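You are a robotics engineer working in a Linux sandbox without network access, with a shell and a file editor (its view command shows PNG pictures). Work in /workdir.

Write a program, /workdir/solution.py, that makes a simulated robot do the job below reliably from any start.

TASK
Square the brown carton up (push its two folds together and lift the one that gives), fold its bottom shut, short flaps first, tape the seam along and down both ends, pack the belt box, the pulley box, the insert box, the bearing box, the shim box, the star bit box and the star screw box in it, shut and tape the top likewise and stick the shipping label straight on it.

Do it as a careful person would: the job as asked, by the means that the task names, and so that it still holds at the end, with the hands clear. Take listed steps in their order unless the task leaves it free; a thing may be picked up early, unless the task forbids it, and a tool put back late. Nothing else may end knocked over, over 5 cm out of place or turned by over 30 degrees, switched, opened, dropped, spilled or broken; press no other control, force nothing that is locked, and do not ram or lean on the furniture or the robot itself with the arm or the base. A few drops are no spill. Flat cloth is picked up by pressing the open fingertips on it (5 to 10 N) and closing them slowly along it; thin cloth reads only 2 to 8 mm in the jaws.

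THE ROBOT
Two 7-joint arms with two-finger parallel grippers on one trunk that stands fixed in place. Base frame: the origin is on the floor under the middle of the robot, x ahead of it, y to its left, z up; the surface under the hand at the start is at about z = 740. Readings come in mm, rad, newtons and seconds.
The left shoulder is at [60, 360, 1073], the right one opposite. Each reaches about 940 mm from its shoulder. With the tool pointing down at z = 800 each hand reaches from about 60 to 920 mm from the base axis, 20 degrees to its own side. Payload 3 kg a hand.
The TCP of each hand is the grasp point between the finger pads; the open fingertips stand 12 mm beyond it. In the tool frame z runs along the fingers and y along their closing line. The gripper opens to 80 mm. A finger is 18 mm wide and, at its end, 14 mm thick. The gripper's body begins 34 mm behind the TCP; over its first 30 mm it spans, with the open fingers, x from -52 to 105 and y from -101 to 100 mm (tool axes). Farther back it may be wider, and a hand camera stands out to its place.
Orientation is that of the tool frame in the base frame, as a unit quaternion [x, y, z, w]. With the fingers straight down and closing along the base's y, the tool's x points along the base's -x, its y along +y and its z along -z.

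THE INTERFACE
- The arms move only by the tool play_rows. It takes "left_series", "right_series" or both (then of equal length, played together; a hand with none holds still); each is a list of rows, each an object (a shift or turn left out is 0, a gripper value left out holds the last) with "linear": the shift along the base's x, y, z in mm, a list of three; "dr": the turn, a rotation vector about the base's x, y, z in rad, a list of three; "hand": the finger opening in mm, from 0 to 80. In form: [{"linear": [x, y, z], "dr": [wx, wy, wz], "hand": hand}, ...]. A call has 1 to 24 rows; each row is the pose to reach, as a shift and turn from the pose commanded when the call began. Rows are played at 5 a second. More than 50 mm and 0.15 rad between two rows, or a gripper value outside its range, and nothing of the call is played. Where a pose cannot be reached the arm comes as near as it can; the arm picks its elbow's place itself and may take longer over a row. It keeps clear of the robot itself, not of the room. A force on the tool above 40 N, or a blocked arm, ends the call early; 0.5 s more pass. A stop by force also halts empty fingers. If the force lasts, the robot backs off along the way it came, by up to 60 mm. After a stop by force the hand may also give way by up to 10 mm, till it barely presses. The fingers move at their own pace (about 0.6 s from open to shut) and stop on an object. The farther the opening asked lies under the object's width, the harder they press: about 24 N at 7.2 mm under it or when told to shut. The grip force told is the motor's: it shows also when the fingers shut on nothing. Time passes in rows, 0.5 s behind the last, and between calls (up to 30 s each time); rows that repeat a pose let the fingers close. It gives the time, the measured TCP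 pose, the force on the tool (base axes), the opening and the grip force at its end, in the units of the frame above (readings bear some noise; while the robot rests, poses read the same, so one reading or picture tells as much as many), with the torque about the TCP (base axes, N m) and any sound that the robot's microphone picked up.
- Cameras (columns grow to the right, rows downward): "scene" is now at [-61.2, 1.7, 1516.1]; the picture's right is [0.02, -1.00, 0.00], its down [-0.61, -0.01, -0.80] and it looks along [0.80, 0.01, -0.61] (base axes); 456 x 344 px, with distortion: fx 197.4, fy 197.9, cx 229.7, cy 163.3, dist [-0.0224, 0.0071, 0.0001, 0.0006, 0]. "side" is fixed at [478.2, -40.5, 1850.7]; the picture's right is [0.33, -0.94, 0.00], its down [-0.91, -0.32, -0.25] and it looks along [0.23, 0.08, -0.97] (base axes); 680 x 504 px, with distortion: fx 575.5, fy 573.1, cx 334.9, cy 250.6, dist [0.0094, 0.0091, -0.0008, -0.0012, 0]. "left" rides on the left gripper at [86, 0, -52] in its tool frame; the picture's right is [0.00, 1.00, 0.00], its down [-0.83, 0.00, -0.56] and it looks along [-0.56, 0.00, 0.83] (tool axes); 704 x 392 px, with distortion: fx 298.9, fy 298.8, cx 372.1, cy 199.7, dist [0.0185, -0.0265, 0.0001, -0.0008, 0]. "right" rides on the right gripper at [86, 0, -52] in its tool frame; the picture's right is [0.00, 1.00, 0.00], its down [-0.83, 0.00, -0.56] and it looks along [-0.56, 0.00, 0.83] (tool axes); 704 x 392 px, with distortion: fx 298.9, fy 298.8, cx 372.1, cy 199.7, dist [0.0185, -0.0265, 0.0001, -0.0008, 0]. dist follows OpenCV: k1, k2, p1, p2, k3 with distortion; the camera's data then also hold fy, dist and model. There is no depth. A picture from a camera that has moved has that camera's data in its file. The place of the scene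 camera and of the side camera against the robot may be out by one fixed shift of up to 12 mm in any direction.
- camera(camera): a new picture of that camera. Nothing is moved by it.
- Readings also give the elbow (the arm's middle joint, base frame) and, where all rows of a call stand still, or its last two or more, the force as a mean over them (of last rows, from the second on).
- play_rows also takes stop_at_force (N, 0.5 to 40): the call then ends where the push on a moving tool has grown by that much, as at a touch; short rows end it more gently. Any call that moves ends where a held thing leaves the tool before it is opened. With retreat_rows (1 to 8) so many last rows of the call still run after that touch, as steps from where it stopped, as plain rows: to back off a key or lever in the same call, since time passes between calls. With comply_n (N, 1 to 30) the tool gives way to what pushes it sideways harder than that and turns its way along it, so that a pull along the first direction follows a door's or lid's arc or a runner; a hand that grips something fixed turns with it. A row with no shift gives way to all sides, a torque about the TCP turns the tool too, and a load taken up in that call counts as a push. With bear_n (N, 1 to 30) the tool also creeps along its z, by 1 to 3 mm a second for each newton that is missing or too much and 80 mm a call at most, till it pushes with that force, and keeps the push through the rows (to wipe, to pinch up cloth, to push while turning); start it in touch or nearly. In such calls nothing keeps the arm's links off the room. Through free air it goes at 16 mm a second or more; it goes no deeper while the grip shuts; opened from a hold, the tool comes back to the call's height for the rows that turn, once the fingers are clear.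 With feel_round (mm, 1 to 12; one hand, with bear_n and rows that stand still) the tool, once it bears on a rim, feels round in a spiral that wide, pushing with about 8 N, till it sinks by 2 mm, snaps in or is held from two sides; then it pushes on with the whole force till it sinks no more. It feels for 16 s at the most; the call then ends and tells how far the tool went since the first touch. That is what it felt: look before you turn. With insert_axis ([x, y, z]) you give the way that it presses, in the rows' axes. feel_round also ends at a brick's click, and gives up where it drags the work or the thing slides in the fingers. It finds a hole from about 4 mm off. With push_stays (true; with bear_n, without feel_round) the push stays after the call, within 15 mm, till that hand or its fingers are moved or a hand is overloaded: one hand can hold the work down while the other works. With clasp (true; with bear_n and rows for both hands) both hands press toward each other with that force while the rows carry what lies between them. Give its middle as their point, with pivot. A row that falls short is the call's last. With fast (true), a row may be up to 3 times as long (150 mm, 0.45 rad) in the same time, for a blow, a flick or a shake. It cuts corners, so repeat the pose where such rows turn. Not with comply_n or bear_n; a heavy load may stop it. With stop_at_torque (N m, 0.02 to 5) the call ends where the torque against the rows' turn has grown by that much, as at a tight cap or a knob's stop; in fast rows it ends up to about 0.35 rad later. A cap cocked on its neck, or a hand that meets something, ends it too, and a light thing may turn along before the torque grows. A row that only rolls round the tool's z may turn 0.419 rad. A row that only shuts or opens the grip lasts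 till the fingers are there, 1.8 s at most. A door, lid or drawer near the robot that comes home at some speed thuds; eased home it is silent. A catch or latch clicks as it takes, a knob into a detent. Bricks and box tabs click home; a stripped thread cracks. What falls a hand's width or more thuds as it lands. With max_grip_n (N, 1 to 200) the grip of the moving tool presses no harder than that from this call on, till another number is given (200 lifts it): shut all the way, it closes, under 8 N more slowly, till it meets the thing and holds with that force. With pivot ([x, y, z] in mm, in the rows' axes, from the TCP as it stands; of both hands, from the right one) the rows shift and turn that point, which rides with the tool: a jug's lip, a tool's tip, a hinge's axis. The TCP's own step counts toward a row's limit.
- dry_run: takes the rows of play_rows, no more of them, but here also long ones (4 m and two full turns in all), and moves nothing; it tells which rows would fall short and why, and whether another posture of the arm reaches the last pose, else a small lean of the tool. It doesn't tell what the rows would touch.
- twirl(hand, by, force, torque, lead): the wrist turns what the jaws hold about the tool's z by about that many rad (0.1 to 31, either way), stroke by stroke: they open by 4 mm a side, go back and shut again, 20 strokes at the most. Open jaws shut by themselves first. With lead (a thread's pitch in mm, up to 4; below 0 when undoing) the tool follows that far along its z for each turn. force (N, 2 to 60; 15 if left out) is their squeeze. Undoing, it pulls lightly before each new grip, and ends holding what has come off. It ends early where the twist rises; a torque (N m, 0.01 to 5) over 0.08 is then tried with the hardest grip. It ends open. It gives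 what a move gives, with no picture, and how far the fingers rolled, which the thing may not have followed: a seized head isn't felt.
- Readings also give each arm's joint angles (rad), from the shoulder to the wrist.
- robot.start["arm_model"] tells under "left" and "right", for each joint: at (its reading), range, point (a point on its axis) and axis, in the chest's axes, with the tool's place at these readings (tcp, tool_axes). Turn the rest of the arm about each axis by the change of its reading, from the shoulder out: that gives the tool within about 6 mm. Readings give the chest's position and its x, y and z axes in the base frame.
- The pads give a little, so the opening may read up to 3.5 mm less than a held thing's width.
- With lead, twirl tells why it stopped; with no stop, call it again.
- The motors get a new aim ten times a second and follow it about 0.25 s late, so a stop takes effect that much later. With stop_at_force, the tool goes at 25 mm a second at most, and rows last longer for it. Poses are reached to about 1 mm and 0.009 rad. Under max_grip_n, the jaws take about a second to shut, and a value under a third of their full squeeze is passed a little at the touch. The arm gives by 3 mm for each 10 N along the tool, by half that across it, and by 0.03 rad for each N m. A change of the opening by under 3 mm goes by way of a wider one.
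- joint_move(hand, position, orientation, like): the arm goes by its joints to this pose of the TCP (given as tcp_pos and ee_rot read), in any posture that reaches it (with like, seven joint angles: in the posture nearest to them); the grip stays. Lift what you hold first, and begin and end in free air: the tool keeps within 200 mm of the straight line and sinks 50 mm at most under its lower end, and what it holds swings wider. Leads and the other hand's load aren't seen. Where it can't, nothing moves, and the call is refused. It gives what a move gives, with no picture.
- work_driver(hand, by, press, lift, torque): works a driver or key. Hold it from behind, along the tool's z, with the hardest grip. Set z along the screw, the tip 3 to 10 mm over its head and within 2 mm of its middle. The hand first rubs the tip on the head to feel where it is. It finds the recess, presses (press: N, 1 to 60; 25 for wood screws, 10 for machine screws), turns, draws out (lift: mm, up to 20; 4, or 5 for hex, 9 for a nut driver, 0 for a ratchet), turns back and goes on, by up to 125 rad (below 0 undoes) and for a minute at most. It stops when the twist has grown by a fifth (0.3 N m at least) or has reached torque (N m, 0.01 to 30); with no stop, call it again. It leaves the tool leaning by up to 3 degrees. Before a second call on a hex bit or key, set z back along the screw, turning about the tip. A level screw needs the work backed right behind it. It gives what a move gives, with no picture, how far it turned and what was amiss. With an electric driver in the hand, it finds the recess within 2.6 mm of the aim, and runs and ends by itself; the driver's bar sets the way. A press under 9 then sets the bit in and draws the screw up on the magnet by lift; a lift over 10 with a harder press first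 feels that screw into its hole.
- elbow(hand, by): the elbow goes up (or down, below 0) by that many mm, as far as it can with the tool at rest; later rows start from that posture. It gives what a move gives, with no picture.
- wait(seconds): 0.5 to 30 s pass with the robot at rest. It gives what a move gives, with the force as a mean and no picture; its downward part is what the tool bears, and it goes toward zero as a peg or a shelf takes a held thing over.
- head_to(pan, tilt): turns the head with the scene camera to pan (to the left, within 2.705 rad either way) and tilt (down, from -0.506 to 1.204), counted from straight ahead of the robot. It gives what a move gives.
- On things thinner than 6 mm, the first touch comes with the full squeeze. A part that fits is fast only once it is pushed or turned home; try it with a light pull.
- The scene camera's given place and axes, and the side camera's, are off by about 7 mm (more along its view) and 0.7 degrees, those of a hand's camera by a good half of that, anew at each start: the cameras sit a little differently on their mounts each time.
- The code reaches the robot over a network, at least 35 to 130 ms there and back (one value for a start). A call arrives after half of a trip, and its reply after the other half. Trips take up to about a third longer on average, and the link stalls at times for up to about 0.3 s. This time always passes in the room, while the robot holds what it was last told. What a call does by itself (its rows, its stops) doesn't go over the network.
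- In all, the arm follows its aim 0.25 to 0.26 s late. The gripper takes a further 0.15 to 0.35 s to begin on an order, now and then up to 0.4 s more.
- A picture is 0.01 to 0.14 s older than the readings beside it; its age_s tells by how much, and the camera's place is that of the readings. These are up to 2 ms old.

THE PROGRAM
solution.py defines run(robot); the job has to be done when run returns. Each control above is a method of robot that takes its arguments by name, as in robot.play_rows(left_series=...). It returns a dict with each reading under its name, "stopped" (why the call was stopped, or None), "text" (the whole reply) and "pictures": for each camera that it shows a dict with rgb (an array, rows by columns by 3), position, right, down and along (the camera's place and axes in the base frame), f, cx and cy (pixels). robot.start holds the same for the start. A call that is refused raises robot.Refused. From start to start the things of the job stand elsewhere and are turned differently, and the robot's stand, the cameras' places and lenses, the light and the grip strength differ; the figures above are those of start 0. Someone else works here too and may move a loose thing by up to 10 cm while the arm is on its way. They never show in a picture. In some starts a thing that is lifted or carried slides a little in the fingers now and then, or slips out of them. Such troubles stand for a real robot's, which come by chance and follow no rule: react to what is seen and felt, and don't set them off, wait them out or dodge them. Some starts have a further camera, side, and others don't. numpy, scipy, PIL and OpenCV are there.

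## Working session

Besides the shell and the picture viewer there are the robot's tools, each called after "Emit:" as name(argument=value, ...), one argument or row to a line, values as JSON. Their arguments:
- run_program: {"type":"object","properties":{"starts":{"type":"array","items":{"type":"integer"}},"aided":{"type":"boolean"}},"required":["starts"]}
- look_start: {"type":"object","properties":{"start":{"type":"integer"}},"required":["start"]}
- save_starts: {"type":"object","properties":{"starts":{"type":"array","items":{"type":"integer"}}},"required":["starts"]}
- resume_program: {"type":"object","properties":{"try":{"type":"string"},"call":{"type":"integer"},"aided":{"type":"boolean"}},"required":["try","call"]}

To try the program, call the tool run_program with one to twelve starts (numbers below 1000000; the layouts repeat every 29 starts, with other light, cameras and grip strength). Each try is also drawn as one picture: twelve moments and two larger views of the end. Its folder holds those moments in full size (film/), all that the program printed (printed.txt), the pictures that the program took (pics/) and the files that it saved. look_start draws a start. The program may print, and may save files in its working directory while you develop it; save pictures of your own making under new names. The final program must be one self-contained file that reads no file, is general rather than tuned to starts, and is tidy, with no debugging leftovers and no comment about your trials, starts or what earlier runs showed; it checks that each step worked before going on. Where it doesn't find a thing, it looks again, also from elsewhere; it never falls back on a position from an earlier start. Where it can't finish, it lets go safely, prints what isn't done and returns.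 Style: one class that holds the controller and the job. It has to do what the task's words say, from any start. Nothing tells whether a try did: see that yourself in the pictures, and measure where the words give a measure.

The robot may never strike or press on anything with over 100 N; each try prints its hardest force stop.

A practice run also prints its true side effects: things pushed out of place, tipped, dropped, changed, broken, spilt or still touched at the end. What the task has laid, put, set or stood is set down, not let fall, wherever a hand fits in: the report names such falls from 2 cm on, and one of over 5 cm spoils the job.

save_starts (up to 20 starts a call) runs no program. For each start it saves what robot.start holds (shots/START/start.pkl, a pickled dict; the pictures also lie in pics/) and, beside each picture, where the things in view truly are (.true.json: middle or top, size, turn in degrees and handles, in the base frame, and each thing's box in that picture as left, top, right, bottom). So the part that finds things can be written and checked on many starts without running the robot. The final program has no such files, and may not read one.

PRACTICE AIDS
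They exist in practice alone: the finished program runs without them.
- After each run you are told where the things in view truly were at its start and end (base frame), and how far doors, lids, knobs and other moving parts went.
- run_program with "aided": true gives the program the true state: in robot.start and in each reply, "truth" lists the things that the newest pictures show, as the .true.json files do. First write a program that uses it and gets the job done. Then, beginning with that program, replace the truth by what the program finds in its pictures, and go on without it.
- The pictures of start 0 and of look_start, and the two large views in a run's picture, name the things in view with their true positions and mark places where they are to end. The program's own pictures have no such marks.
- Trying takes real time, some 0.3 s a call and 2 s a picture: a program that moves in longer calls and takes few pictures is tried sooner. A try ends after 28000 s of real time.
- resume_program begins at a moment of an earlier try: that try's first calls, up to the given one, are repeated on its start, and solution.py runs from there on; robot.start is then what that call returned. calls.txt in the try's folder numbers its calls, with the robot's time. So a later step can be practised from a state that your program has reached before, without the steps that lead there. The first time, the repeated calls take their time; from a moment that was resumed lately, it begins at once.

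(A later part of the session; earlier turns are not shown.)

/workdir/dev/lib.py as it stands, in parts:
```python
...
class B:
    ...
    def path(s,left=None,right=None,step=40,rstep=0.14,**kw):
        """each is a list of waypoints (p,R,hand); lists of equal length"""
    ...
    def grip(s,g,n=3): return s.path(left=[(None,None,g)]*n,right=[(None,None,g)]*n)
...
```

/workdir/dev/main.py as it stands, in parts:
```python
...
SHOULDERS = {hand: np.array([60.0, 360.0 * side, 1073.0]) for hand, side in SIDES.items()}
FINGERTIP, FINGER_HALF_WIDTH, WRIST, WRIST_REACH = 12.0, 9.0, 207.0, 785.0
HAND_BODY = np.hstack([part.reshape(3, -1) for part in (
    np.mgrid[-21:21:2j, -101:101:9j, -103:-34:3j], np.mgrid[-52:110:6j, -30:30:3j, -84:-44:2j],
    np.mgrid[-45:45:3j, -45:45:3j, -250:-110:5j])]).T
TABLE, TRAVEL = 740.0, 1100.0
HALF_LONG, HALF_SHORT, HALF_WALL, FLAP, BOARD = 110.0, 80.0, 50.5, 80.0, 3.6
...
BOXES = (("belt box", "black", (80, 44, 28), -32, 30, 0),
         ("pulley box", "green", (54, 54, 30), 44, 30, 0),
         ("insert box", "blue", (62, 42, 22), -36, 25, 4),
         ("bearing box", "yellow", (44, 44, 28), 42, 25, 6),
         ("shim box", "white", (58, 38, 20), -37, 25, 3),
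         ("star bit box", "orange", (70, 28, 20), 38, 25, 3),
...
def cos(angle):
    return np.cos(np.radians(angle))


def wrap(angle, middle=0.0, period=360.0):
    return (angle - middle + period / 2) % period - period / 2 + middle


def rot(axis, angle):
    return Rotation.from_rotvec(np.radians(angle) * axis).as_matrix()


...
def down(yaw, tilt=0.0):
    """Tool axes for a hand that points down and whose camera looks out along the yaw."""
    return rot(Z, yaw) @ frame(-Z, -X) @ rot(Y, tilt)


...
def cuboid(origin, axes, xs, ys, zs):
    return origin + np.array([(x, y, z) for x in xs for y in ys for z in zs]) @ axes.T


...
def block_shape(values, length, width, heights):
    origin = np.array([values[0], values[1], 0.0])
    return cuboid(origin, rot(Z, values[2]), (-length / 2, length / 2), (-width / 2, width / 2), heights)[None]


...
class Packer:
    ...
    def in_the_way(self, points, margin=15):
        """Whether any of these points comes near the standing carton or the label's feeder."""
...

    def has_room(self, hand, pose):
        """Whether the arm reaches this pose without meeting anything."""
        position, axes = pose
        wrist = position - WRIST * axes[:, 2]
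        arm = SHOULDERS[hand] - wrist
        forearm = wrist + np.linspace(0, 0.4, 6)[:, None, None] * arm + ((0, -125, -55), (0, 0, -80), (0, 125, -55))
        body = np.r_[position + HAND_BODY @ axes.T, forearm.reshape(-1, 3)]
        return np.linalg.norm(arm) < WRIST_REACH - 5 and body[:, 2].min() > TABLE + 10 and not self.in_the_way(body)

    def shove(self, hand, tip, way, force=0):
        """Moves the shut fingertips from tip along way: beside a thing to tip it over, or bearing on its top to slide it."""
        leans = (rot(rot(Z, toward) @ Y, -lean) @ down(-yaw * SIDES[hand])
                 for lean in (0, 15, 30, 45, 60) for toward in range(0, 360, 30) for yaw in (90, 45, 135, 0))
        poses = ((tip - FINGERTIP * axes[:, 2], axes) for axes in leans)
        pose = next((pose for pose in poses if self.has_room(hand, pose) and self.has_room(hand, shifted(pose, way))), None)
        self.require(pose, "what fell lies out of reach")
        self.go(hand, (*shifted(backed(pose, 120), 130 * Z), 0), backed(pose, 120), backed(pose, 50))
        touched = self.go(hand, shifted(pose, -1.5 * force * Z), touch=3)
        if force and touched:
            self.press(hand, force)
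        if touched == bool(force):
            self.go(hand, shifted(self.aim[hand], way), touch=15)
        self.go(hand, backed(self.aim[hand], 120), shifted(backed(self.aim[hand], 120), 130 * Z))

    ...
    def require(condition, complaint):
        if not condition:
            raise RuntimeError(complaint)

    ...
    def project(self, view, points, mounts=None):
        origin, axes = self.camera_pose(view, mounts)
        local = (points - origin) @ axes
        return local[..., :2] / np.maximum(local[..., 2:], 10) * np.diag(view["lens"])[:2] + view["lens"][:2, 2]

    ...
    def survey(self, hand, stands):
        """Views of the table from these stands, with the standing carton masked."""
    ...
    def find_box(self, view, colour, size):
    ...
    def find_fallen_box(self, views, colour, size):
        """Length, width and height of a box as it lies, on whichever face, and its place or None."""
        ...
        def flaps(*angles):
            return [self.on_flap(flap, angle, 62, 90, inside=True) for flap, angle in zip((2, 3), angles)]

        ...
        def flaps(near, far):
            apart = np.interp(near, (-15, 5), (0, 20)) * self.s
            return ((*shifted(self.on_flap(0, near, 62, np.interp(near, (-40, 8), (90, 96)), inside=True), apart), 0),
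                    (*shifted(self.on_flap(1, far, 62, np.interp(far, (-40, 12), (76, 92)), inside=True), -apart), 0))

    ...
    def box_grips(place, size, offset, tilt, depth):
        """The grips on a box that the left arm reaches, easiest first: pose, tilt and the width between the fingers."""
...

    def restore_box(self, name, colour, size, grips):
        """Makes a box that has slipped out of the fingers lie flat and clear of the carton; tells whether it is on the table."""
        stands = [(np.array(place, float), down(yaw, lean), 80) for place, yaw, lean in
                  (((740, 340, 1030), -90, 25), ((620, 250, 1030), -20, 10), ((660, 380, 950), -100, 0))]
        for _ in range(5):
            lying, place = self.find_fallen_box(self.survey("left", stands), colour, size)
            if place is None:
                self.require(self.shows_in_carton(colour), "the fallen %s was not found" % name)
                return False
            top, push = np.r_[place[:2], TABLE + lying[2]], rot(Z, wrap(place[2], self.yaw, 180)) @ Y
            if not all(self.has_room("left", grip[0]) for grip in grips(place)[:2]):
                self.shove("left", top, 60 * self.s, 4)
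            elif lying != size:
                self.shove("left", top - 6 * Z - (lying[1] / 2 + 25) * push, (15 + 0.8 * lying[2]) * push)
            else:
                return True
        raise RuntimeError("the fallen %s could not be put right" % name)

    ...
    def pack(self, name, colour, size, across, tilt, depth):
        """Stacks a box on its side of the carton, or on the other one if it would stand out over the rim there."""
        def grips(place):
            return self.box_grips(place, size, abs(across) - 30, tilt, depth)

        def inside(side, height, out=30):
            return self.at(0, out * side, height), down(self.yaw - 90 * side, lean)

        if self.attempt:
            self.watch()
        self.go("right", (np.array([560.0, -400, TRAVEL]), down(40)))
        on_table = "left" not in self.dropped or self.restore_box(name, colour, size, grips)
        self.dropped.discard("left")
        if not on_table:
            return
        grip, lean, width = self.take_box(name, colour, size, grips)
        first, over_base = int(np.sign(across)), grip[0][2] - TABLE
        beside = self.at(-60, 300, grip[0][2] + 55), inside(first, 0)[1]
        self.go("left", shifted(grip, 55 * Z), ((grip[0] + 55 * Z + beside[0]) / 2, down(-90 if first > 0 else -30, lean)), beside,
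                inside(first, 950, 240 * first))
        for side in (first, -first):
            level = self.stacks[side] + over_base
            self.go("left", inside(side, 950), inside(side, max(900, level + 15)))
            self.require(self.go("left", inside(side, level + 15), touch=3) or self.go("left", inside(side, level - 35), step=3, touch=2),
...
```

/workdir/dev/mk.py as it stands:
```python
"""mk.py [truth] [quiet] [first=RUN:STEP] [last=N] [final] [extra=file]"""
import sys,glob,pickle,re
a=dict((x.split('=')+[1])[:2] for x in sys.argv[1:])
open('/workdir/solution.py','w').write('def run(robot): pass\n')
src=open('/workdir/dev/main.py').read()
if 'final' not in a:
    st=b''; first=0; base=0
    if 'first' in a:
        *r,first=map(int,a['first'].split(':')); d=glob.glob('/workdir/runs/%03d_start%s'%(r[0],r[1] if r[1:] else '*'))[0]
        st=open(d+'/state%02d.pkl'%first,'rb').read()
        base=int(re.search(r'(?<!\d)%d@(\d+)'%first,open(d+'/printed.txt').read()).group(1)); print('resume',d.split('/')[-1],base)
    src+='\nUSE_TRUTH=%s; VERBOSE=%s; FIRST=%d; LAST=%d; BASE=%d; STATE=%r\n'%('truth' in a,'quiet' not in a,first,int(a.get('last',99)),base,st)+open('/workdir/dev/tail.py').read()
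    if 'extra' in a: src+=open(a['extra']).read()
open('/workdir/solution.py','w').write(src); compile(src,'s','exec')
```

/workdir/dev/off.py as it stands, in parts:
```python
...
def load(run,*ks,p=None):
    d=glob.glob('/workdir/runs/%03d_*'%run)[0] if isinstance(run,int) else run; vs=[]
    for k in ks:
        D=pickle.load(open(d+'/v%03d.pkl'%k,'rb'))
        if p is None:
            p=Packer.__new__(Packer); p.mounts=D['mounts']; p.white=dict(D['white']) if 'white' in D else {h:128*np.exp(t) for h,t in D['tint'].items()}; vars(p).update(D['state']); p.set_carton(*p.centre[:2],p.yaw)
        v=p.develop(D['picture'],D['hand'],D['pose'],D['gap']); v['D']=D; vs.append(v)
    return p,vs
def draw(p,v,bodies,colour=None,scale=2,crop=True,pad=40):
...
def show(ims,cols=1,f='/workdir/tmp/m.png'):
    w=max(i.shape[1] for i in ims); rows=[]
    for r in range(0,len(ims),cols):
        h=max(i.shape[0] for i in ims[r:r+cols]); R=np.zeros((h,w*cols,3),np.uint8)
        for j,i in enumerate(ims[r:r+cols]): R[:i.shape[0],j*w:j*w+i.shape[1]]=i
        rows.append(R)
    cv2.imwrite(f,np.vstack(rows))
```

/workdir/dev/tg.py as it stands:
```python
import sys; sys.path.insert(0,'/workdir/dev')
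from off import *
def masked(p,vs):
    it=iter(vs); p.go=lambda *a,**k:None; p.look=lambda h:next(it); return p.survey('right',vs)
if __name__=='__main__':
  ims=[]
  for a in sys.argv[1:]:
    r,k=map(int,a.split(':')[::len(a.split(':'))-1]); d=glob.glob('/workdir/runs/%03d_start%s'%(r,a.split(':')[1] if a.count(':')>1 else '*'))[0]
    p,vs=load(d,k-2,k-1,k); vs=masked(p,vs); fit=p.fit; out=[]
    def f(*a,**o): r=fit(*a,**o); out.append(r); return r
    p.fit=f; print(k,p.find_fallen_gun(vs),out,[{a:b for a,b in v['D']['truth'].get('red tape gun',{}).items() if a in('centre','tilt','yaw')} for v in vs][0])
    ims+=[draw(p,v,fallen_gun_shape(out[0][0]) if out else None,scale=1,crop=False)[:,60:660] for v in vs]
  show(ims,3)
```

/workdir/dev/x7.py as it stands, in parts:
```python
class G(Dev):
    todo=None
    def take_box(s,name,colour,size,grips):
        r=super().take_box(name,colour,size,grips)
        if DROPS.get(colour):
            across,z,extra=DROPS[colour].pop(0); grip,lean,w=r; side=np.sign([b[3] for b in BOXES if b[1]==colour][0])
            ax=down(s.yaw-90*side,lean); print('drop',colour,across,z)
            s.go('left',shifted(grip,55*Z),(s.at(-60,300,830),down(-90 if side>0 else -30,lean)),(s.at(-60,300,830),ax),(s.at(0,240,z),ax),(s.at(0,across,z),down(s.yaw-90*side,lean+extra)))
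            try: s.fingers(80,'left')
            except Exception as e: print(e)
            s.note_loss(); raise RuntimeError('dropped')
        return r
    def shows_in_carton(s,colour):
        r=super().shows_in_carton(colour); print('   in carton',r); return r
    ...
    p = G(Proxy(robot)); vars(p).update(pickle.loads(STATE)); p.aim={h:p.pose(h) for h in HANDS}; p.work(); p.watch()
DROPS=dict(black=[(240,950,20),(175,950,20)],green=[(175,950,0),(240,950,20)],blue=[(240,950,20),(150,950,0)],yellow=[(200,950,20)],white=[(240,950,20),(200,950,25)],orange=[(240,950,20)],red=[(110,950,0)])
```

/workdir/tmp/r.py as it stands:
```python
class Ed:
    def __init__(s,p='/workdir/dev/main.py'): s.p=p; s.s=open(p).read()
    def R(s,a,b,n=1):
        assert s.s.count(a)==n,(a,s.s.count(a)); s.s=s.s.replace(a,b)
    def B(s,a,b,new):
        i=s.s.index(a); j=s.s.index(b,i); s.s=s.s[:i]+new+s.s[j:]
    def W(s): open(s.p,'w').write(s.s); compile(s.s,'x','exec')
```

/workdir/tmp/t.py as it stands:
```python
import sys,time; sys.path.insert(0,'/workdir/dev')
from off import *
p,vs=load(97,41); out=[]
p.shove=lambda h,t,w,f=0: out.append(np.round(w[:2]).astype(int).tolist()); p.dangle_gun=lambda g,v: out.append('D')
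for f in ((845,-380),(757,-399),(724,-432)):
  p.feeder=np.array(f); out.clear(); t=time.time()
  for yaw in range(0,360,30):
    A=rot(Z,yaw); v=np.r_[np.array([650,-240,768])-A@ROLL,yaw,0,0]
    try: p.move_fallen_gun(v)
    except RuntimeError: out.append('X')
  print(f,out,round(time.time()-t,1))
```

Emit:
resume_program(
  try="088_start30",
  call=269,
  aided=true,
)

```text
start 30: the program ran to its end; ended at 764 s after 167 calls; force stops 0; side effects: pk belt was dropped, not set down; picture: runs/102_start30/film.png
truly, at the start (base frame, mm): brown carton middle [668.0, 97.0, 742.0], turned -91.0 degrees; belt box middle [726.0, 313.0, 754.0], turned -77.0 degrees; brown carton inside top [623.0, 98.0, 823.0], turned -91.0 degrees; pulley box middle [816.0, 326.0, 755.0], turned -87.0 degrees; insert box middle [619.0, 280.0, 751.0], turned -105.0 degrees; bearing box middle [601.0, 445.0, 754.0], turned -100.0 degrees; shim box middle [912.0, 330.0, 750.0], turned -75.0 degrees; star bit box middle [831.0, 425.0, 750.0], turned -91.0 degrees; star screw box middle [720.0, 464.0, 751.0], turned -80.0 degrees; shipping label middle [852.0, -417.0, 815.0], turned -106.0 degrees; brown carton back wall middle [666.0, -63.0, 751.0], turned to 178.0 degrees (shut 90.0, open 0.0); brown carton back top flap middle [758.0, -63.0, 751.0], turned to 0.0 degrees (shut 90.0, open 0.0); red tape gun middle [744.0, -241.0, 769.0], turned 2.0 degrees; brown carton back bottom flap middle [575.0, -62.0, 751.0], turned to 0.0 degrees (shut 90.0, open 0.0); brown carton left bottom flap middle [581.0, 128.0, 748.0], turned to 0.0 degrees (shut 90.0, open 0.0); brown carton front top flap middle [759.0, 96.0, 742.0], turned to 0.0 degrees (shut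 90.0, open 0.0)
truly, at the end (base frame, mm): brown carton middle [639.0, -89.0, 792.0], turned 163.0 degrees; belt box middle [802.0, 438.0, 754.0], turned 74.0 degrees; brown carton inside top [663.0, -11.0, 748.0], turned 163.0 degrees; pulley box middle [825.0, 329.0, 755.0], turned -97.0 degrees; insert box middle [619.0, 280.0, 751.0], turned -105.0 degrees; bearing box middle [601.0, 445.0, 754.0], turned -100.0 degrees; shim box middle [912.0, 330.0, 750.0], turned -75.0 degrees; star bit box middle [842.0, 426.0, 750.0], turned -99.0 degrees; star screw box middle [720.0, 464.0, 751.0], turned -80.0 degrees; shipping label middle [852.0, -417.0, 815.0], turned -106.0 degrees; brown carton back top flap middle [696.0, 98.0, 868.0], turned to -52.4 degrees (shut 90.0, open 0.0); brown carton front top flap middle [629.0, -120.0, 868.0], turned to -52.0 degrees (shut 90.0, open 0.0); brown carton left top flap middle [783.0, -48.0, 877.0], turned to -19.9 degrees (shut 90.0, open 0.0); brown carton back wall middle [687.0, 67.0, 792.0], turned to 90.5 degrees (shut 90.0, open 0.0); brown carton right top flap middle [522.0, 33.0, 860.0], turned to -59.7 degrees (shut 90.0, open 0.0); brown carton right wall middle [556.0, 23.0, 792.0], turned to 89.5 degrees (shut 90.0, open 0.0)
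truly, parts that move: brown carton back wall turns from 90 (shut) to 0 (open) degrees: 178 at the start, 90.4 to 178 on the way, 90.5 at the end; brown carton back top flap turns from 90 (shut) to 0 (open) degrees: 0 at the start, -89.7 to 1.7 on the way, -52.4 at the end; brown carton back bottom flap turns from 90 (shut) to 0 (open) degrees: 0 at the start, 0 to 90.3 on the way, 90 at the end; brown carton left bottom flap turns from 90 (shut) to 0 (open) degrees: 0 at the start, 0 to 90 on the way, 89.7 at the end; brown carton front top flap turns from 90 (shut) to 0 (open) degrees: 0 at the start, -89.1 to 1.2 on the way, -52 at the end; brown carton front bottom flap turns from 90 (shut) to 0 (open) degrees: 50.4 at the start, 50.4 to 90.3 on the way, 90 at the end; brown carton right bottom flap turns from 90 (shut) to 0 (open) degrees: 87.6 at the start, 87.6 to 90 on the way, 89.7 at the end; brown carton right wall turns from 90 (shut) to 0 (open) degrees: 89.4 at the start, 89.4 to 89.6 on the way, 89.5 at the end
7@269 drop black 240 950
  #283 take_box:1510 ['heard: thud']
FAIL packing the belt box RuntimeError('dropped') [('<lambda>', 1370), ('pack', 1517), ('pack', 1243)] #283
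again 7@287    box v46 (80, 44, 28) [726.2 201.8  73.    0.9] ([726.0, 204.0, 754.0], 73.0, 0) #303
   box v49 (80, 44, 28) [740.8 258.   74.    0.9] ([745.0, 258.0, 754.0], 74.0, 0) #319
  #326 shove:349 ['left hand out of reach, approached as far as the arm can: row 8 (row 8: the arm is stretched; short by 11.0 mm and 0.0 rad)']
   box v52 (80, 44, 28) [758.4 312.2  74.    0.9] ([762.0, 313.0, 754.0], 74.0, 0) #335
   box v55 (80, 44, 28) [772.7 357.6  74.    0.8] ([777.0, 359.0, 754.0], 74.0, 0) #351
   box v58 (80, 44, 28) [792.8 409.6  74.    0.8] ([793.0, 414.0, 754.0], 74.0, 0) #367
FAIL packing the belt box RuntimeError('the fallen belt box could not be put right') [('<lambda>', 1370), ('pack', 1517), ('pack', 1239)] #374
again 7@379    box v63 (80, 44, 28) [798.9 436.   74.    0.8] ([802.0, 438.0, 754.0], 74.0, 0) #395
FAIL packing the belt box RuntimeError('the fingers did not pass round the belt box') [('<lambda>', 1370), ('pack', 1517), ('pack', 1243), ('take_box', 1505), ('take_box', 1222)] #405
again 7@409 FAIL packing the belt box RuntimeError('the fingers did not pass round the belt box') [('<lambda>', 1370), ('pack', 1517), ('pack', 1243), ('take_box', 1505), ('take_box', 1222)] #426
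Stopped: the fingers did not pass round the belt box. Not done: packing the belt box, packing the pulley box, packing the insert box, packing the bearing box, packing the shim box, packing the star bit box, packing the star screw box.
```

```bash
cd /workdir; cat > tmp/e.py <<'E'
from r import Ed
e=Ed()
e.B('    def has_room(','    def shove(','''    def has_room(self, hand, pose, stretch=-5):
        """Whether the arm reaches this pose without meeting anything."""
        position, axes = pose
        wrist = position - WRIST * axes[:, 2]
        arm = SHOULDERS[hand] - wrist
        forearm = wrist + np.linspace(0, 0.4, 6)[:, None, None] * arm + ((0, -125, -55), (0, 0, -80), (0, 125, -55))
        body = np.r_[position + HAND_BODY @ axes.T, forearm.reshape(-1, 3)]
        return np.linalg.norm(arm) < WRIST_REACH + stretch and body[:, 2].min() > TABLE + 5 and not self.in_the_way(body)

''')
e.B('    def restore_box(','    def take_box(','''    def free_grips(self, grips, others):
        """Those grips on a box whose fingers come down clear of the other boxes' outlines, with room for the arm."""
        def clear(pose, width):
            tips = cuboid(*pose, (-9, 0, 9), np.outer((1, -1), width / 2 + np.array([8, 15, 22])).ravel(), (FINGERTIP,))
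            return all(cv2.pointPolygonTest(other, tuple(tip[:2]), True) < -3 for other in others for tip in tips)

        return [grip for grip in grips if clear(grip[0], grip[2]) and self.has_room("left", grip[0], 10)]

    def restore_box(self, name, colour, size, grips):
        """Makes a box that has slipped out of the fingers lie flat where it can be gripped.

        Gives the outlines of the boxes round it, or None if it has fallen into the carton."""
        stands = [(np.array(place, float), down(yaw, lean), 80) for place, yaw, lean in
                  (((740, 340, 1030), -90, 25), ((620, 250, 1030), -20, 10), ((660, 380, 950), -100, 0))]
        later = BOXES[[box[0] for box in BOXES].index(name) + 1:]
        for _ in range(5):
            views = self.survey("left", stands)
            lying, place = self.find_fallen_box(views, colour, size)
            if place is None:
                self.require(self.shows_in_carton(colour), "the fallen %s was not found" % name)
                return None
            found = [(self.find_box(views[0], *box[1:3]), box[2]) for box in later]
            others = [cv2.convexHull(block_shape(at, *sides[:2], (0,))[0, :, :2].astype(np.float32)) for at, sides in found if at is not None]
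            top, push = np.r_[place[:2], TABLE + lying[2]], rot(Z, wrap(place[2], self.yaw, 180)) @ Y
            if lying != size and (top - self.centre) @ self.s > 190:
                room = [min([99] + [-cv2.pointPolygonTest(other, tuple(top[:2] + 45 * sign * push[:2]), True) for other in others]) for sign in (1, -1)]
                push *= 1 if room[0] > 20 or room[0] > room[1] else -1
                self.shove("left", top - 6 * Z - (lying[1] / 2 + 25) * push, (15 + 0.8 * lying[2]) * push)
            elif lying == size and self.free_grips(grips(place), others):
                return others
            else:
                self.shove("left", top, self.way_into_the_open(place, grips, others, 200 * (lying != size)), 5)
        raise RuntimeError("the fallen %s could not be put right" % name)

    def way_into_the_open(self, place, grips, others, across):
        """The shortest slide, not through other boxes, that takes a box at least this far across and lets it be gripped."""
        for way in sorted(np.mgrid[-120:121:12, -120:157:12, 0:1].reshape(3, -1).T, key=np.linalg.norm):
            goal = place[:3] + way
            if (goal[0] > 570 and (goal - self.centre) @ self.s > across
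                    and all(cv2.pointPolygonTest(other, tuple(place[:2] + share * way[:2]), True) < -20 for other in others for share in (0.3, 0.6, 1))
                    and all(self.free_grips(grips(goal + 5 * slack), others) for slack in (X, -X, Y, -Y))):
                return way
        raise RuntimeError("the hand has no room at the fallen box")

''')
e.R('''        def grips(place):
            return self.box_grips(place, size, abs(across) - 30, tilt, depth)
''','''        def grips(place):
            choices = self.box_grips(place, size, abs(across) - 30, tilt, depth)
            return self.attempt and self.free_grips(choices, others) or choices
''')
e.R('''        on_table = "left" not in self.dropped or self.restore_box(name, colour, size, grips)
        self.dropped.discard("left")
        if not on_table:
            return
''','''        others = []
        if "left" in self.dropped:
            others = self.restore_box(name, colour, size, grips)
            self.dropped.remove("left")
            if others is None:
                return
''')
e.W()
E
PYTHONPATH=tmp python3 tmp/e.py; python3 dev/mk.py quiet first=88:30:7 last=13 extra=dev/x7.py
```

```text
resume 088_start30 269
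```

Emit:
resume_program(
  try="088_start30",
  call=269,
  aided=true,
)

```text
start 30: the program ran to its end; ended at 624 s after 84 calls; force stops 0; side effects: pk belt was dropped, not set down; belt box was let fall 17 cm into its place; picture: runs/103_start30/film.png
truly, at the start (base frame, mm): brown carton middle [668.0, 97.0, 742.0], turned -91.0 degrees; belt box middle [726.0, 313.0, 754.0], turned -77.0 degrees; brown carton inside top [623.0, 98.0, 823.0], turned -91.0 degrees; pulley box middle [816.0, 326.0, 755.0], turned -87.0 degrees; insert box middle [619.0, 280.0, 751.0], turned -105.0 degrees; bearing box middle [601.0, 445.0, 754.0], turned -100.0 degrees; shim box middle [912.0, 330.0, 750.0], turned -75.0 degrees; star bit box middle [831.0, 425.0, 750.0], turned -91.0 degrees; star screw box middle [720.0, 464.0, 751.0], turned -80.0 degrees; shipping label middle [852.0, -417.0, 815.0], turned -106.0 degrees; brown carton back wall middle [666.0, -63.0, 751.0], turned to 178.0 degrees (shut 90.0, open 0.0); brown carton back top flap middle [758.0, -63.0, 751.0], turned to 0.0 degrees (shut 90.0, open 0.0); red tape gun middle [744.0, -241.0, 769.0], turned 2.0 degrees; brown carton back bottom flap middle [575.0, -62.0, 751.0], turned to 0.0 degrees (shut 90.0, open 0.0); brown carton left bottom flap middle [581.0, 128.0, 748.0], turned to 0.0 degrees (shut 90.0, open 0.0); brown carton front top flap middle [759.0, 96.0, 742.0], turned to 0.0 degrees (shut 90.0, open 0.0)
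truly, at the end (base frame, mm): brown carton middle [639.0, -89.0, 792.0], turned 163.0 degrees; belt box middle [726.0, 199.0, 754.0], turned 76.0 degrees; brown carton inside top [663.0, -11.0, 748.0], turned 163.0 degrees; pulley box middle [816.0, 326.0, 755.0], turned -87.0 degrees; insert box middle [619.0, 280.0, 751.0], turned -105.0 degrees; bearing box middle [601.0, 445.0, 754.0], turned -100.0 degrees; shim box middle [912.0, 330.0, 750.0], turned -75.0 degrees; star bit box middle [831.0, 425.0, 750.0], turned -91.0 degrees; star screw box middle [720.0, 464.0, 751.0], turned -80.0 degrees; shipping label middle [852.0, -417.0, 815.0], turned -106.0 degrees; brown carton front top flap middle [629.0, -120.0, 868.0], turned to -52.0 degrees (shut 90.0, open 0.0); brown carton back top flap middle [696.0, 98.0, 868.0], turned to -52.4 degrees (shut 90.0, open 0.0); brown carton left top flap middle [783.0, -48.0, 877.0], turned to -19.9 degrees (shut 90.0, open 0.0); brown carton back wall middle [687.0, 67.0, 792.0], turned to 90.5 degrees (shut 90.0, open 0.0); brown carton right top flap middle [522.0, 33.0, 860.0], turned to -59.7 degrees (shut 90.0, open 0.0); brown carton right wall middle [556.0, 23.0, 792.0], turned to 89.5 degrees (shut 90.0, open 0.0)
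truly, parts that move: brown carton back wall turns from 90 (shut) to 0 (open) degrees: 178 at the start, 90.5 to 178 on the way, 90.5 at the end; brown carton back top flap turns from 90 (shut) to 0 (open) degrees: 0 at the start, -52.4 to 0 on the way, -52.4 at the end; brown carton back bottom flap turns from 90 (shut) to 0 (open) degrees: 0 at the start, 0 to 90 on the way, 90 at the end; brown carton left bottom flap turns from 90 (shut) to 0 (open) degrees: 0 at the start, 0 to 89.7 on the way, 89.7 at the end; brown carton front top flap turns from 90 (shut) to 0 (open) degrees: 0 at the start, -52 to 0 on the way, -52 at the end; brown carton left top flap turns from 90 (shut) to 0 (open) degrees: -19.9 at the start, -19.9 to -19.9 on the way, -19.9 at the end; brown carton right top flap turns from 90 (shut) to 0 (open) degrees: -59.7 at the start, -59.7 to -59.7 on the way, -59.7 at the end; brown carton left wall turns from 90 (shut) to 0 (open) degrees: 89.5 at the start, 89.5 to 89.5 on the way, 89.5 at the end
7@269 drop black 240 950
  #283 take_box:1539 ['heard: thud']
FAIL packing the belt box RuntimeError('dropped') [('<lambda>', 1399), ('pack', 1546), ('pack', 1272)] #283
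again 7@287    box v46 (80, 44, 28) [725.7 197.8  76.    0.8] ([726.0, 199.0, 754.0], 76.0, 0) #303
FAIL packing the belt box RuntimeError('the hand has no room at the fallen box') [('<lambda>', 1399), ('pack', 1546), ('pack', 1268), ('restore_box', 1223)] #303
again 7@307    box v51 (80, 44, 28) [725.3 197.9  76.    0.8] ([726.0, 199.0, 754.0], 76.0, 0) #323
FAIL packing the belt box RuntimeError('the hand has no room at the fallen box') [('<lambda>', 1399), ('pack', 1546), ('pack', 1268), ('restore_box', 1223)] #323
again 7@327    box v56 (80, 44, 28) [725.9 198.3  76.    0.8] ([726.0, 199.0, 754.0], 76.0, 0) #343
FAIL packing the belt box RuntimeError('the hand has no room at the fallen box') [('<lambda>', 1399), ('pack', 1546), ('pack', 1268), ('restore_box', 1223)] #343
Stopped: the hand has no room at the fallen box. Not done: packing the belt box, packing the pulley box, packing the insert box, packing the bearing box, packing the shim box, packing the star bit box, packing the star screw box.
```

```bash
cd /workdir; cat > tmp/e.py <<'E'
from r import Ed
e=Ed()
e.R('''    @staticmethod
    def box_grips(place, size, offset, tilt, depth):''','''    def box_grips(self, place, size, offset, tilt, depth):''')
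e.R("if -215 < yaw < 30 and width <= 72:","if -215 < yaw < (80 if self.attempt else 30) and width <= 72:")
e.W()
E
PYTHONPATH=tmp python3 tmp/e.py; cat > tmp/t3.py <<'E'
import sys,time; sys.path.insert(0,'/workdir/dev')
from off import *
p,vs=load(103,44,45,46); p.feeder=None; p.attempt=1; print(p.flaps)
for b in (BOXES[0],BOXES[3]):
  others=[cv2.convexHull(block_shape(p.find_box(vs[0],*o[1:3]),*o[2][:2],(0,))[0,:,:2].astype(np.float32)) for o in BOXES[BOXES.index(b)+1:]]
  G=lambda place:p.box_grips(place,b[2],abs(b[3])-30,*b[4:])
  for x,y in ((726,199),(680,120),(760,240),(620,200)):
    out=[]; t=time.time()
    for yaw in range(0,180,20):
      pl=np.array([x,y,yaw,1.])
      try: out.append('G' if p.free_grips(G(pl),others) else p.way_into_the_open(pl,G,others,0)[:2].tolist())
      except RuntimeError: out.append('X')
    print(x,y,out,round(time.time()-t,1))
E
python3 tmp/t3.py
```

```text
[-51.1 -20.  -51.3 -49.5]
726 199 [[0, 96], [12, 36], [0, 36], [0, 24], 'X', 'X', 'X', 'X', [-24, 84]] 6.7
680 120 [[-108, 156], [60, 120], [24, 120], [0, 108], 'X', 'X', 'X', 'X', 'X'] 11.7
760 240 [[-36, 60], [-24, 24], 'G', 'G', 'X', 'X', [0, 156], [-24, 132], [-12, 48]] 5.1
620 200 [[96, 108], [72, 72], [72, 48], [60, 24], 'X', 'X', 'X', 'X', [84, 96]] 5.7
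726 199 [[12, 84], [24, 24], [36, 0], [12, 24], [12, 108], [12, 36], [24, 12], [24, 24], [0, 24]] 2.2
680 120 [[-84, 144], [72, 120], [84, 84], [0, 108], [-84, 132], [60, 120], [72, 96], [96, 72], [12, 96]] 10.3
760 240 [[-24, 24], [-12, 0], 'G', 'G', [0, 60], [-24, 36], 'G', 'G', 'G'] 0.5
620 200 [[-24, 60], [0, 84], [24, 48], [-12, 36], [-24, 48], [-24, 72], [24, 60], [0, 48], [0, 24]] 2.4
```

```bash
cd /workdir; cat > tmp/e.py <<'E'
from r import Ed
e=Ed()
e.R('''        meets = (along < HALF_LONG + wide) & (across < HALF_SHORT + wide) & (height < self.hinge + 15 + FLAP * cos(self.flaps).max())
''','''        top = self.hinge + 10 + FLAP * np.where(across > HALF_SHORT + 15, cos(self.flaps[2:]).max(), cos(self.flaps).max())
        meets = (along < HALF_LONG + wide) & (across < HALF_SHORT + wide) & (height < top)
''')
e.R("((0, -125, -55), (0, 0, -80), (0, 125, -55))","((0, -125, -38), (0, -60, -65), (0, 0, -80), (0, 60, -65), (0, 125, -38))")
e.W()
E
PYTHONPATH=tmp python3 tmp/e.py; python3 tmp/t3.py; python3 tmp/t.py
```

```text
[-51.1 -20.  -51.3 -49.5]
726 199 ['G', 'G', 'G', 'G', [0, 132], [0, 120], [0, 96], [0, 60], [12, 12]] 2.9
680 120 [[36, 84], [24, 84], [0, 96], [36, 84], 'X', 'X', 'X', [36, 144], [48, 96]] 8.5
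760 240 ['G', [-24, 0], 'G', 'G', [-36, 96], [-36, 84], [-24, 48], [-36, 24], 'G'] 1.6
620 200 [[48, 24], [60, 12], [60, 24], [60, 24], [108, 132], [96, 120], [96, 96], [60, 72], [36, 36]] 3.7
726 199 ['G', 'G', 'G', 'G', [-12, 12], 'G', 'G', 'G', 'G'] 0.1
680 120 [[24, 84], [36, 72], [12, 84], [36, 72], [24, 96], [24, 72], [36, 72], [12, 84], [24, 72]] 4.9
760 240 ['G', [-12, 0], 'G', 'G', 'G', [12, 12], 'G', 'G', 'G'] 0.1
620 200 [[24, 24], [0, 24], [0, 24], [0, 12], [12, 36], [12, 12], [0, 24], [0, 24], [0, 24]] 0.6
(845, -380) ['D', 'D', 'D', [-30, -15], [0, -150], 'X', [-60, -60], [60, -60], [-45, -90], [-45, -75], [-30, -60], 'D'] 0.5
(757, -399) ['D', 'D', 'D', [-30, -75], [-45, -165], 'X', 'D', 'X', [-45, -90], [-45, -75], [-30, -60], 'D'] 0.3
(724, -432) ['D', 'D', [-45, 0], [-60, -120], 'X', [105, -60], 'D', [60, -60], [-45, -90], [-45, -75], [-30, -60], 'D'] 0.3
```

```bash
cd /workdir; python3 dev/mk.py quiet first=88:30:7 last=13 extra=dev/x7.py
```

```text
resume 088_start30 269
```

Emit:
resume_program(
  try="088_start30",
  call=269,
  aided=true,
)

```text
start 30: the program ran to its end; ended at 649 s after 105 calls; force stops 0; side effects: pk belt was dropped, not set down; belt box was let fall 18 cm into its place; picture: runs/104_start30/film.png
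truly, at the start (base frame, mm): brown carton middle [668.0, 97.0, 742.0], turned -91.0 degrees; belt box middle [726.0, 313.0, 754.0], turned -77.0 degrees; brown carton inside top [623.0, 98.0, 823.0], turned -91.0 degrees; pulley box middle [816.0, 326.0, 755.0], turned -87.0 degrees; insert box middle [619.0, 280.0, 751.0], turned -105.0 degrees; bearing box middle [601.0, 445.0, 754.0], turned -100.0 degrees; shim box middle [912.0, 330.0, 750.0], turned -75.0 degrees; star bit box middle [831.0, 425.0, 750.0], turned -91.0 degrees; star screw box middle [720.0, 464.0, 751.0], turned -80.0 degrees; shipping label middle [852.0, -417.0, 815.0], turned -106.0 degrees; brown carton back wall middle [666.0, -63.0, 751.0], turned to 178.0 degrees (shut 90.0, open 0.0); brown carton back top flap middle [758.0, -63.0, 751.0], turned to 0.0 degrees (shut 90.0, open 0.0); red tape gun middle [744.0, -241.0, 769.0], turned 2.0 degrees; brown carton back bottom flap middle [575.0, -62.0, 751.0], turned to 0.0 degrees (shut 90.0, open 0.0); brown carton left bottom flap middle [581.0, 128.0, 748.0], turned to 0.0 degrees (shut 90.0, open 0.0); brown carton front top flap middle [759.0, 96.0, 742.0], turned to 0.0 degrees (shut 90.0, open 0.0)
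truly, at the end (base frame, mm): brown carton middle [639.0, -89.0, 792.0], turned 163.0 degrees; belt box middle [742.0, 254.0, 754.0], turned -107.0 degrees; brown carton inside top [663.0, -11.0, 748.0], turned 163.0 degrees; pulley box middle [816.0, 326.0, 755.0], turned -87.0 degrees; insert box middle [619.0, 280.0, 751.0], turned -105.0 degrees; bearing box middle [601.0, 445.0, 754.0], turned -100.0 degrees; shim box middle [912.0, 330.0, 750.0], turned -75.0 degrees; star bit box middle [831.0, 425.0, 750.0], turned -91.0 degrees; star screw box middle [720.0, 464.0, 751.0], turned -80.0 degrees; shipping label middle [852.0, -417.0, 815.0], turned -106.0 degrees; brown carton front top flap middle [629.0, -120.0, 868.0], turned to -52.0 degrees (shut 90.0, open 0.0); brown carton back top flap middle [696.0, 98.0, 868.0], turned to -52.4 degrees (shut 90.0, open 0.0); brown carton left top flap middle [783.0, -48.0, 877.0], turned to -19.9 degrees (shut 90.0, open 0.0); brown carton back wall middle [687.0, 67.0, 792.0], turned to 90.5 degrees (shut 90.0, open 0.0); brown carton right top flap middle [522.0, 32.0, 860.0], turned to -59.7 degrees (shut 90.0, open 0.0); brown carton right wall middle [556.0, 22.0, 792.0], turned to 89.5 degrees (shut 90.0, open 0.0)
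truly, parts that move: brown carton back wall turns from 90 (shut) to 0 (open) degrees: 178 at the start, 90.5 to 178 on the way, 90.5 at the end; brown carton back top flap turns from 90 (shut) to 0 (open) degrees: 0 at the start, -52.4 to 0 on the way, -52.4 at the end; brown carton back bottom flap turns from 90 (shut) to 0 (open) degrees: 0 at the start, 0 to 90 on the way, 90 at the end; brown carton left bottom flap turns from 90 (shut) to 0 (open) degrees: 0 at the start, 0 to 89.7 on the way, 89.7 at the end; brown carton front top flap turns from 90 (shut) to 0 (open) degrees: 0 at the start, -52 to 0 on the way, -52 at the end; brown carton left top flap turns from 90 (shut) to 0 (open) degrees: -19.9 at the start, -19.9 to -19.9 on the way, -19.9 at the end; brown carton right top flap turns from 90 (shut) to 0 (open) degrees: -59.7 at the start, -59.7 to -59.7 on the way, -59.7 at the end; brown carton left wall turns from 90 (shut) to 0 (open) degrees: 89.5 at the start, 89.5 to 89.5 on the way, 89.5 at the end
7@269 drop black 240 950
  #283 take_box:1539 ['heard: thud']
FAIL packing the belt box RuntimeError('dropped') [('<lambda>', 1399), ('pack', 1546), ('pack', 1272)] #283
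again 7@287    box v46 (80, 44, 28) [726.  205.   73.    0.8] ([727.0, 207.0, 754.0], 73.0, 0) #303
drop black 175 950
  #316 take_box:1539 ['heard: thud']
FAIL packing the belt box RuntimeError('dropped') [('<lambda>', 1399), ('pack', 1546), ('pack', 1272)] #316
again 7@320    box v53 (80, 44, 28) None ([742.0, 254.0, 754.0], -107.0, 180) #336
   in carton False
FAIL packing the belt box RuntimeError('the fallen belt box was not found') [('<lambda>', 1399), ('pack', 1546), ('pack', 1268), ('restore_box', 1211)] #342
again 7@344    box v60 (80, 44, 28) None ([742.0, 254.0, 754.0], -107.0, 180) #360
   in carton False
FAIL packing the belt box RuntimeError('the fallen belt box was not found') [('<lambda>', 1399), ('pack', 1546), ('pack', 1268), ('restore_box', 1211)] #366
Stopped: the fallen belt box was not found. Not done: packing the belt box, packing the pulley box, packing the insert box, packing the bearing box, packing the shim box, packing the star bit box, packing the star screw box.
```

```bash
cd /workdir; cat > dev/tfb.py <<'E'
import sys; sys.path.insert(0,'/workdir/dev')
from off import *
from tg import masked
ims=[]
for a in sys.argv[1:]:
    r,k,c=a.split(':'); k=int(k); b=[b for b in BOXES if b[1]==c][0]
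    p,vs=load(int(r),k-2,k-1,k); vs=masked(p,vs); T=[v['D']['truth'][b[0]] for v in vs if b[0] in v['D']['truth']]
    L,W,H=b[2]
    for ly in (b[2],(L,H,W),(W,H,L)): print(ly,[None if q is None else np.round(q,2).tolist() for q in [p.find_box(v,c,ly) for v in vs]])
    ly,pl=p.find_fallen_box(vs,c,b[2]); print(ly,pl,T and {k:T[0][k] for k in ('centre','yaw','tilt')})
    if pl is None: pl=np.r_[T[0]['centre'][:2],T[0]['yaw']]
    for v in vs:
        o=p.project(v,np.r_[pl[:2],755.]).astype(int); im=draw(p,v,block_shape(pl,*ly[:2],(740,740+ly[2])) if 'nodraw' not in c else None,scale=2,crop=False)
        im=cv2.copyMakeBorder(im,400,400,400,400,0); x,y=np.clip(o*2+400,200,(1600,1380)); ims.append(im[y-130:y+130,x-180:x+180])
show(ims,3)
E
python3 dev/tfb.py 104:53:black
```

```text
(80, 44, 28) [None, None, None]
(80, 28, 44) [None, None, None]
(44, 28, 80) [None, None, None]
(80, 44, 28) None {'centre': [742.0, 254.0, 754.0], 'yaw': -107.0, 'tilt': 180}
```

View /workdir/tmp/m.png

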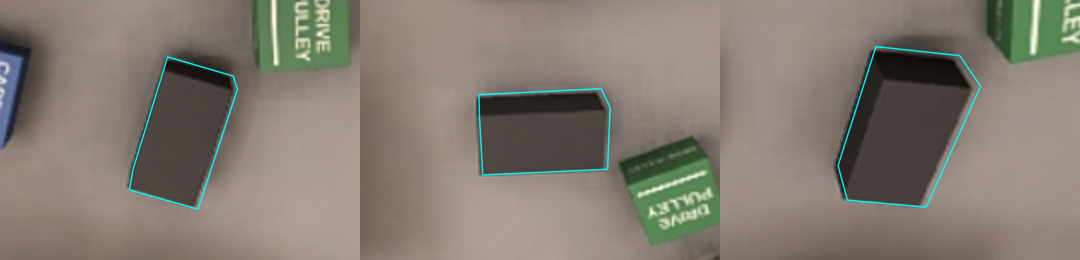

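```bash
cd /workdir; cat > tmp/e.py <<'E'
from r import Ed
e=Ed()
e.R('''np.minimum(lettering / 0.12, 1) * (points[..., 0] > 540)''','''np.clip(lettering / 0.12, plainest, 1) * (points[..., 0] > 540)''')
e.R('''        best = (0, 0, 0, 0)
''','''        best, plainest = (0, 0, 0, 0), 0.95 if self.attempt else 0
''')
e.R('''"""Score, x, y and yaw of the best dark, printed rectangle near middle: only its edges tell it from a shadow."""''','''"""Score, x, y and yaw of the best dark, printed rectangle near middle: only its edges tell it from a shadow.

        After a mishap the box may lie with its print down."""''')
e.W()
e=Ed('/workdir/dev/off.py'); e.R("p.mounts=D['mounts'];","p.mounts=D['mounts']; p.attempt=1; p.feeder=None;"); e.W()
E
PYTHONPATH=tmp python3 tmp/e.py; time python3 dev/tfb.py 104:53:black 104:46:black; sed -i 's/black=\[(240,950,20),(175,950,20)\]/black=[(185,950,-10),(175,950,20)]/' dev/x7.py; python3 dev/mk.py quiet first=88:30:7 last=13 extra=dev/x7.py
```

```text
(80, 44, 28) [[739.88, 254.57, 73.0, 0.82], [741.63, 251.5, 73.0, 0.81], [738.69, 254.16, 73.0, 0.82]]
(80, 28, 44) [None, None, None]
(44, 28, 80) [None, None, [540.87, 379.81, 122.0, 0.75]]
(80, 44, 28) [738.7 254.2  73.    0.8] {'centre': [742.0, 254.0, 754.0], 'yaw': -107.0, 'tilt': 180}
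(80, 44, 28) [[724.32, 207.97, 73.0, 0.81], [726.03, 204.97, 73.0, 0.84], [723.28, 207.59, 73.0, 0.82]]
(80, 28, 44) [None, [698.46, 210.22, 72.0, 0.73], [713.81, 223.78, 73.0, 0.78]]
(44, 28, 80) [None, [701.45, 213.55, 160.0, 0.74], None]
(80, 44, 28) [726.  205.   73.    0.8] {'centre': [727.0, 207.0, 754.0], 'yaw': 73.0, 'tilt': 0}
resume 088_start30 269
real	0m15.586s
user	0m14.164s
sys	0m0.561s
```

Emit:
resume_program(
  try="088_start30",
  call=269,
  aided=true,
)

```text
start 30: the program ran to its end; ended at 1234 s after 474 calls; force stops 0; side effects: pk shims was dropped, not set down; pk inserts was dropped, not set down; insert box was let fall 16 cm into its place; shim box was let fall 18 cm into its place; picture: runs/105_start30/film.png
truly, at the start (base frame, mm): brown carton middle [668.0, 97.0, 742.0], turned -91.0 degrees; belt box middle [726.0, 313.0, 754.0], turned -77.0 degrees; brown carton inside top [623.0, 98.0, 823.0], turned -91.0 degrees; pulley box middle [816.0, 326.0, 755.0], turned -87.0 degrees; insert box middle [619.0, 280.0, 751.0], turned -105.0 degrees; bearing box middle [601.0, 445.0, 754.0], turned -100.0 degrees; shim box middle [912.0, 330.0, 750.0], turned -75.0 degrees; star bit box middle [831.0, 425.0, 750.0], turned -91.0 degrees; star screw box middle [720.0, 464.0, 751.0], turned -80.0 degrees; shipping label middle [852.0, -417.0, 815.0], turned -106.0 degrees; brown carton back wall middle [666.0, -63.0, 751.0], turned to 178.0 degrees (shut 90.0, open 0.0); brown carton back top flap middle [758.0, -63.0, 751.0], turned to 0.0 degrees (shut 90.0, open 0.0); red tape gun middle [744.0, -241.0, 769.0], turned 2.0 degrees; brown carton back bottom flap middle [575.0, -62.0, 751.0], turned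 to 0.0 degrees (shut 90.0, open 0.0); brown carton left bottom flap middle [581.0, 128.0, 748.0], turned to 0.0 degrees (shut 90.0, open 0.0); brown carton front top flap middle [759.0, 96.0, 742.0], turned to 0.0 degrees (shut 90.0, open 0.0)
truly, at the end (base frame, mm): brown carton middle [641.0, -96.0, 793.0], turned 163.0 degrees; belt box middle [652.0, -51.0, 758.0], turned -105.0 degrees; brown carton inside top [665.0, -18.0, 748.0], turned 163.0 degrees; pulley box middle [674.0, 29.0, 758.0], turned 162.0 degrees; insert box middle [651.0, 24.0, 784.0], turned 81.0 degrees; bearing box middle [729.0, 14.0, 761.0], turned 74.0 degrees; shim box middle [705.0, 126.0, 750.0], turned 161.0 degrees; star bit box middle [831.0, 425.0, 750.0], turned -91.0 degrees; star screw box middle [720.0, 464.0, 751.0], turned -80.0 degrees; shipping label middle [852.0, -417.0, 815.0], turned -106.0 degrees; brown carton front top flap middle [632.0, -127.0, 868.0], turned to -51.8 degrees (shut 90.0, open 0.0); brown carton back top flap middle [696.0, 92.0, 868.0], turned to -52.4 degrees (shut 90.0, open 0.0); brown carton left top flap middle [785.0, -53.0, 878.0], turned to -19.9 degrees (shut 90.0, open 0.0); brown carton back wall middle [687.0, 61.0, 792.0], turned to 90.5 degrees (shut 90.0, open 0.0); brown carton right top flap middle [523.0, 24.0, 860.0], turned to -59.8 degrees (shut 90.0, open 0.0); brown carton left wall middle [771.0, -49.0, 792.0], turned to 89.5 degrees (shut 90.0, open 0.0)
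truly, parts that move: brown carton back wall turns from 90 (shut) to 0 (open) degrees: 178 at the start, 90.5 to 178 on the way, 90.5 at the end; brown carton back top flap turns from 90 (shut) to 0 (open) degrees: 0 at the start, -54.4 to 0 on the way, -52.4 at the end; brown carton back bottom flap turns from 90 (shut) to 0 (open) degrees: 0 at the start, 0 to 90 on the way, 89.9 at the end; brown carton left bottom flap turns from 90 (shut) to 0 (open) degrees: 0 at the start, 0 to 89.7 on the way, 89.7 at the end; brown carton front top flap turns from 90 (shut) to 0 (open) degrees: 0 at the start, -52 to 0 on the way, -51.8 at the end; brown carton left top flap turns from 90 (shut) to 0 (open) degrees: -19.9 at the start, -19.9 to -19.9 on the way, -19.9 at the end; brown carton right top flap turns from 90 (shut) to 0 (open) degrees: -59.7 at the start, -64.5 to -59.7 on the way, -59.8 at the end; brown carton left wall turns from 90 (shut) to 0 (open) degrees: 89.5 at the start, 89.5 to 89.5 on the way, 89.5 at the end
acking the insert box RuntimeError('dropped') [('<lambda>', 1401), ('pack', 1548), ('pack', 1274)] #492
again 9@496    box v87 (62, 42, 22) [721.3 196.6  75.    1. ] ([724.0, 196.0, 751.0], 75.0, 0) #512
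drop blue 150 950
FAIL packing the insert box RuntimeError('dropped') [('<lambda>', 1401), ('pack', 1548), ('pack', 1274)] #525
again 9@529    box v94 (62, 42, 22) None ([650.0, 24.0, 784.0], 81.0, 0) #545
   in carton True
   stacks [29.3 26.8]
10@551 drop yellow 200 950
  #564 take_box:1541 ['heard: thud']
FAIL packing the bearing box RuntimeError('dropped') [('<lambda>', 1401), ('pack', 1548), ('pack', 1274)] #564
again 10@568    box v103 (44, 44, 28) [737.  238.1 253.7   1. ] ([737.0, 240.0, 754.0], -106.0, 0) #584
   stacks [78.9 26.8]
11@600 drop white 240 950
  #621 take_box:1541 ['heard: thud']
FAIL packing the shim box RuntimeError('dropped') [('<lambda>', 1401), ('pack', 1548), ('pack', 1274)] #621
again 11@625    box v114 (58, 38, 20) [722.7 196.6 163.8   1. ] ([725.0, 196.0, 750.0], 163.0, 0) #641
drop white 200 950
  #657 take_box:1541 ['heard: thud']
FAIL packing the shim box RuntimeError('dropped') [('<lambda>', 1401), ('pack', 1548), ('pack', 1274)] #657
again 11@661    box v122 (38, 20, 58) [683.6 149.4 161.2   0.8] ([705.0, 126.0, 750.0], 161.0, 0) #677
   box v125 (38, 20, 58) [703.6 163.9 160.    0.8] ([705.0, 126.0, 750.0], 161.0, 0) #689
  #690 shove:344 ['left hand out of reach, approached as far as the arm can: row 6 (row 6: the arm is stretched; short by 22.0 mm and 0.052 rad)']
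FAIL packing the shim box RuntimeError('the left hand did not reach its pose') [('<lambda>', 1401), ('pack', 1548), ('pack', 1270), ('restore_box', 1225), ('shove', 344), ('go', 281), ('move', 253)] #690
again 11@693    box v130 (38, 20, 58) [683.9 149.8 161.    0.8] ([705.0, 126.0, 750.0], 161.0, 0) #709
   box v133 (38, 20, 58) [684.3 149.5 159.8   0.8] ([705.0, 126.0, 750.0], 161.0, 0) #721
   box v136 (38, 20, 58) [703.6 164.3 160.5   0.8] ([705.0, 126.0, 750.0], 161.0, 0) #733
  #734 shove:344 ['left hand out of reach, approached as far as the arm can: row 6 (row 6: the arm is stretched; short by 21.0 mm and 0.052 rad)']
FAIL packing the shim box RuntimeError('the left hand did not reach its pose') [('<lambda>', 1401), ('pack', 1548), ('pack', 1270), ('restore_box', 1225), ('shove', 344), ('go', 281), ('move', 253)] #734
Stopped: the left hand did not reach its pose. Not done: packing the shim box, packing the star bit box, packing the star screw box.
```

```bash
cd /workdir; grep -v "thud\|dropped" runs/105*/printed.txt | head -24 | cut -c1-220; python3 dev/tfb.py 105:122:white
```

```text
7@269 drop black 185 950
again 7@287    box v46 (80, 44, 28) [715.7 179.4  71.    0.8] ([716.0, 180.0, 754.0], 71.0, 0) #303
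   box v49 (80, 44, 28) [716.5 202.1  71.    0.9] ([717.0, 203.0, 754.0], 71.0, 0) #321
drop black 175 950
again 7@338    box v56 (80, 44, 28) [734.3 245.1  72.    0.8] ([737.0, 244.0, 754.0], -108.0, 180) #354
   stacks [ 0.  26.8]
8@374 drop green 175 950
again 8@391    box v66 (54, 54, 30) [713.9 171.7 163.    1. ] ([716.0, 171.0, 755.0], -107.0, 0) #407
   box v69 (54, 54, 30) [717.3 180.7 162.1   1. ] ([717.0, 183.0, 755.0], -107.0, 0) #423
drop green 240 950
again 8@443    box v77 (54, 54, 30) [745.2 276.5  73.4   1. ] ([748.0, 276.0, 755.0], 73.0, 0) #459
   stacks [29.3 26.8]
9@478 drop blue 240 950
again 9@496    box v87 (62, 42, 22) [721.3 196.6  75.    1. ] ([724.0, 196.0, 751.0], 75.0, 0) #512
drop blue 150 950
again 9@529    box v94 (62, 42, 22) None ([650.0, 24.0, 784.0], 81.0, 0) #545
   in carton True
   stacks [29.3 26.8]
10@551 drop yellow 200 950
again 10@568    box v103 (44, 44, 28) [737.  238.1 253.7   1. ] ([737.0, 240.0, 754.0], -106.0, 0) #584
   stacks [78.9 26.8]
11@600 drop white 240 950
again 11@625    box v114 (58, 38, 20) [722.7 196.6 163.8   1. ] ([725.0, 196.0, 750.0], 163.0, 0) #641
drop white 200 950
(58, 38, 20) [None, None, None]
(58, 20, 38) [[704.92, 149.06, 160.86, 0.62], [700.76, 138.85, 161.3, 0.69], None]
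(38, 20, 58) [[703.65, 164.21, 160.11, 0.78], [683.58, 149.4, 161.23, 0.75], None]
(38, 20, 58) [703.6 164.2 160.1   0.8] {'centre': [705.0, 126.0, 750.0], 'yaw': 161.0, 'tilt': 0}
```

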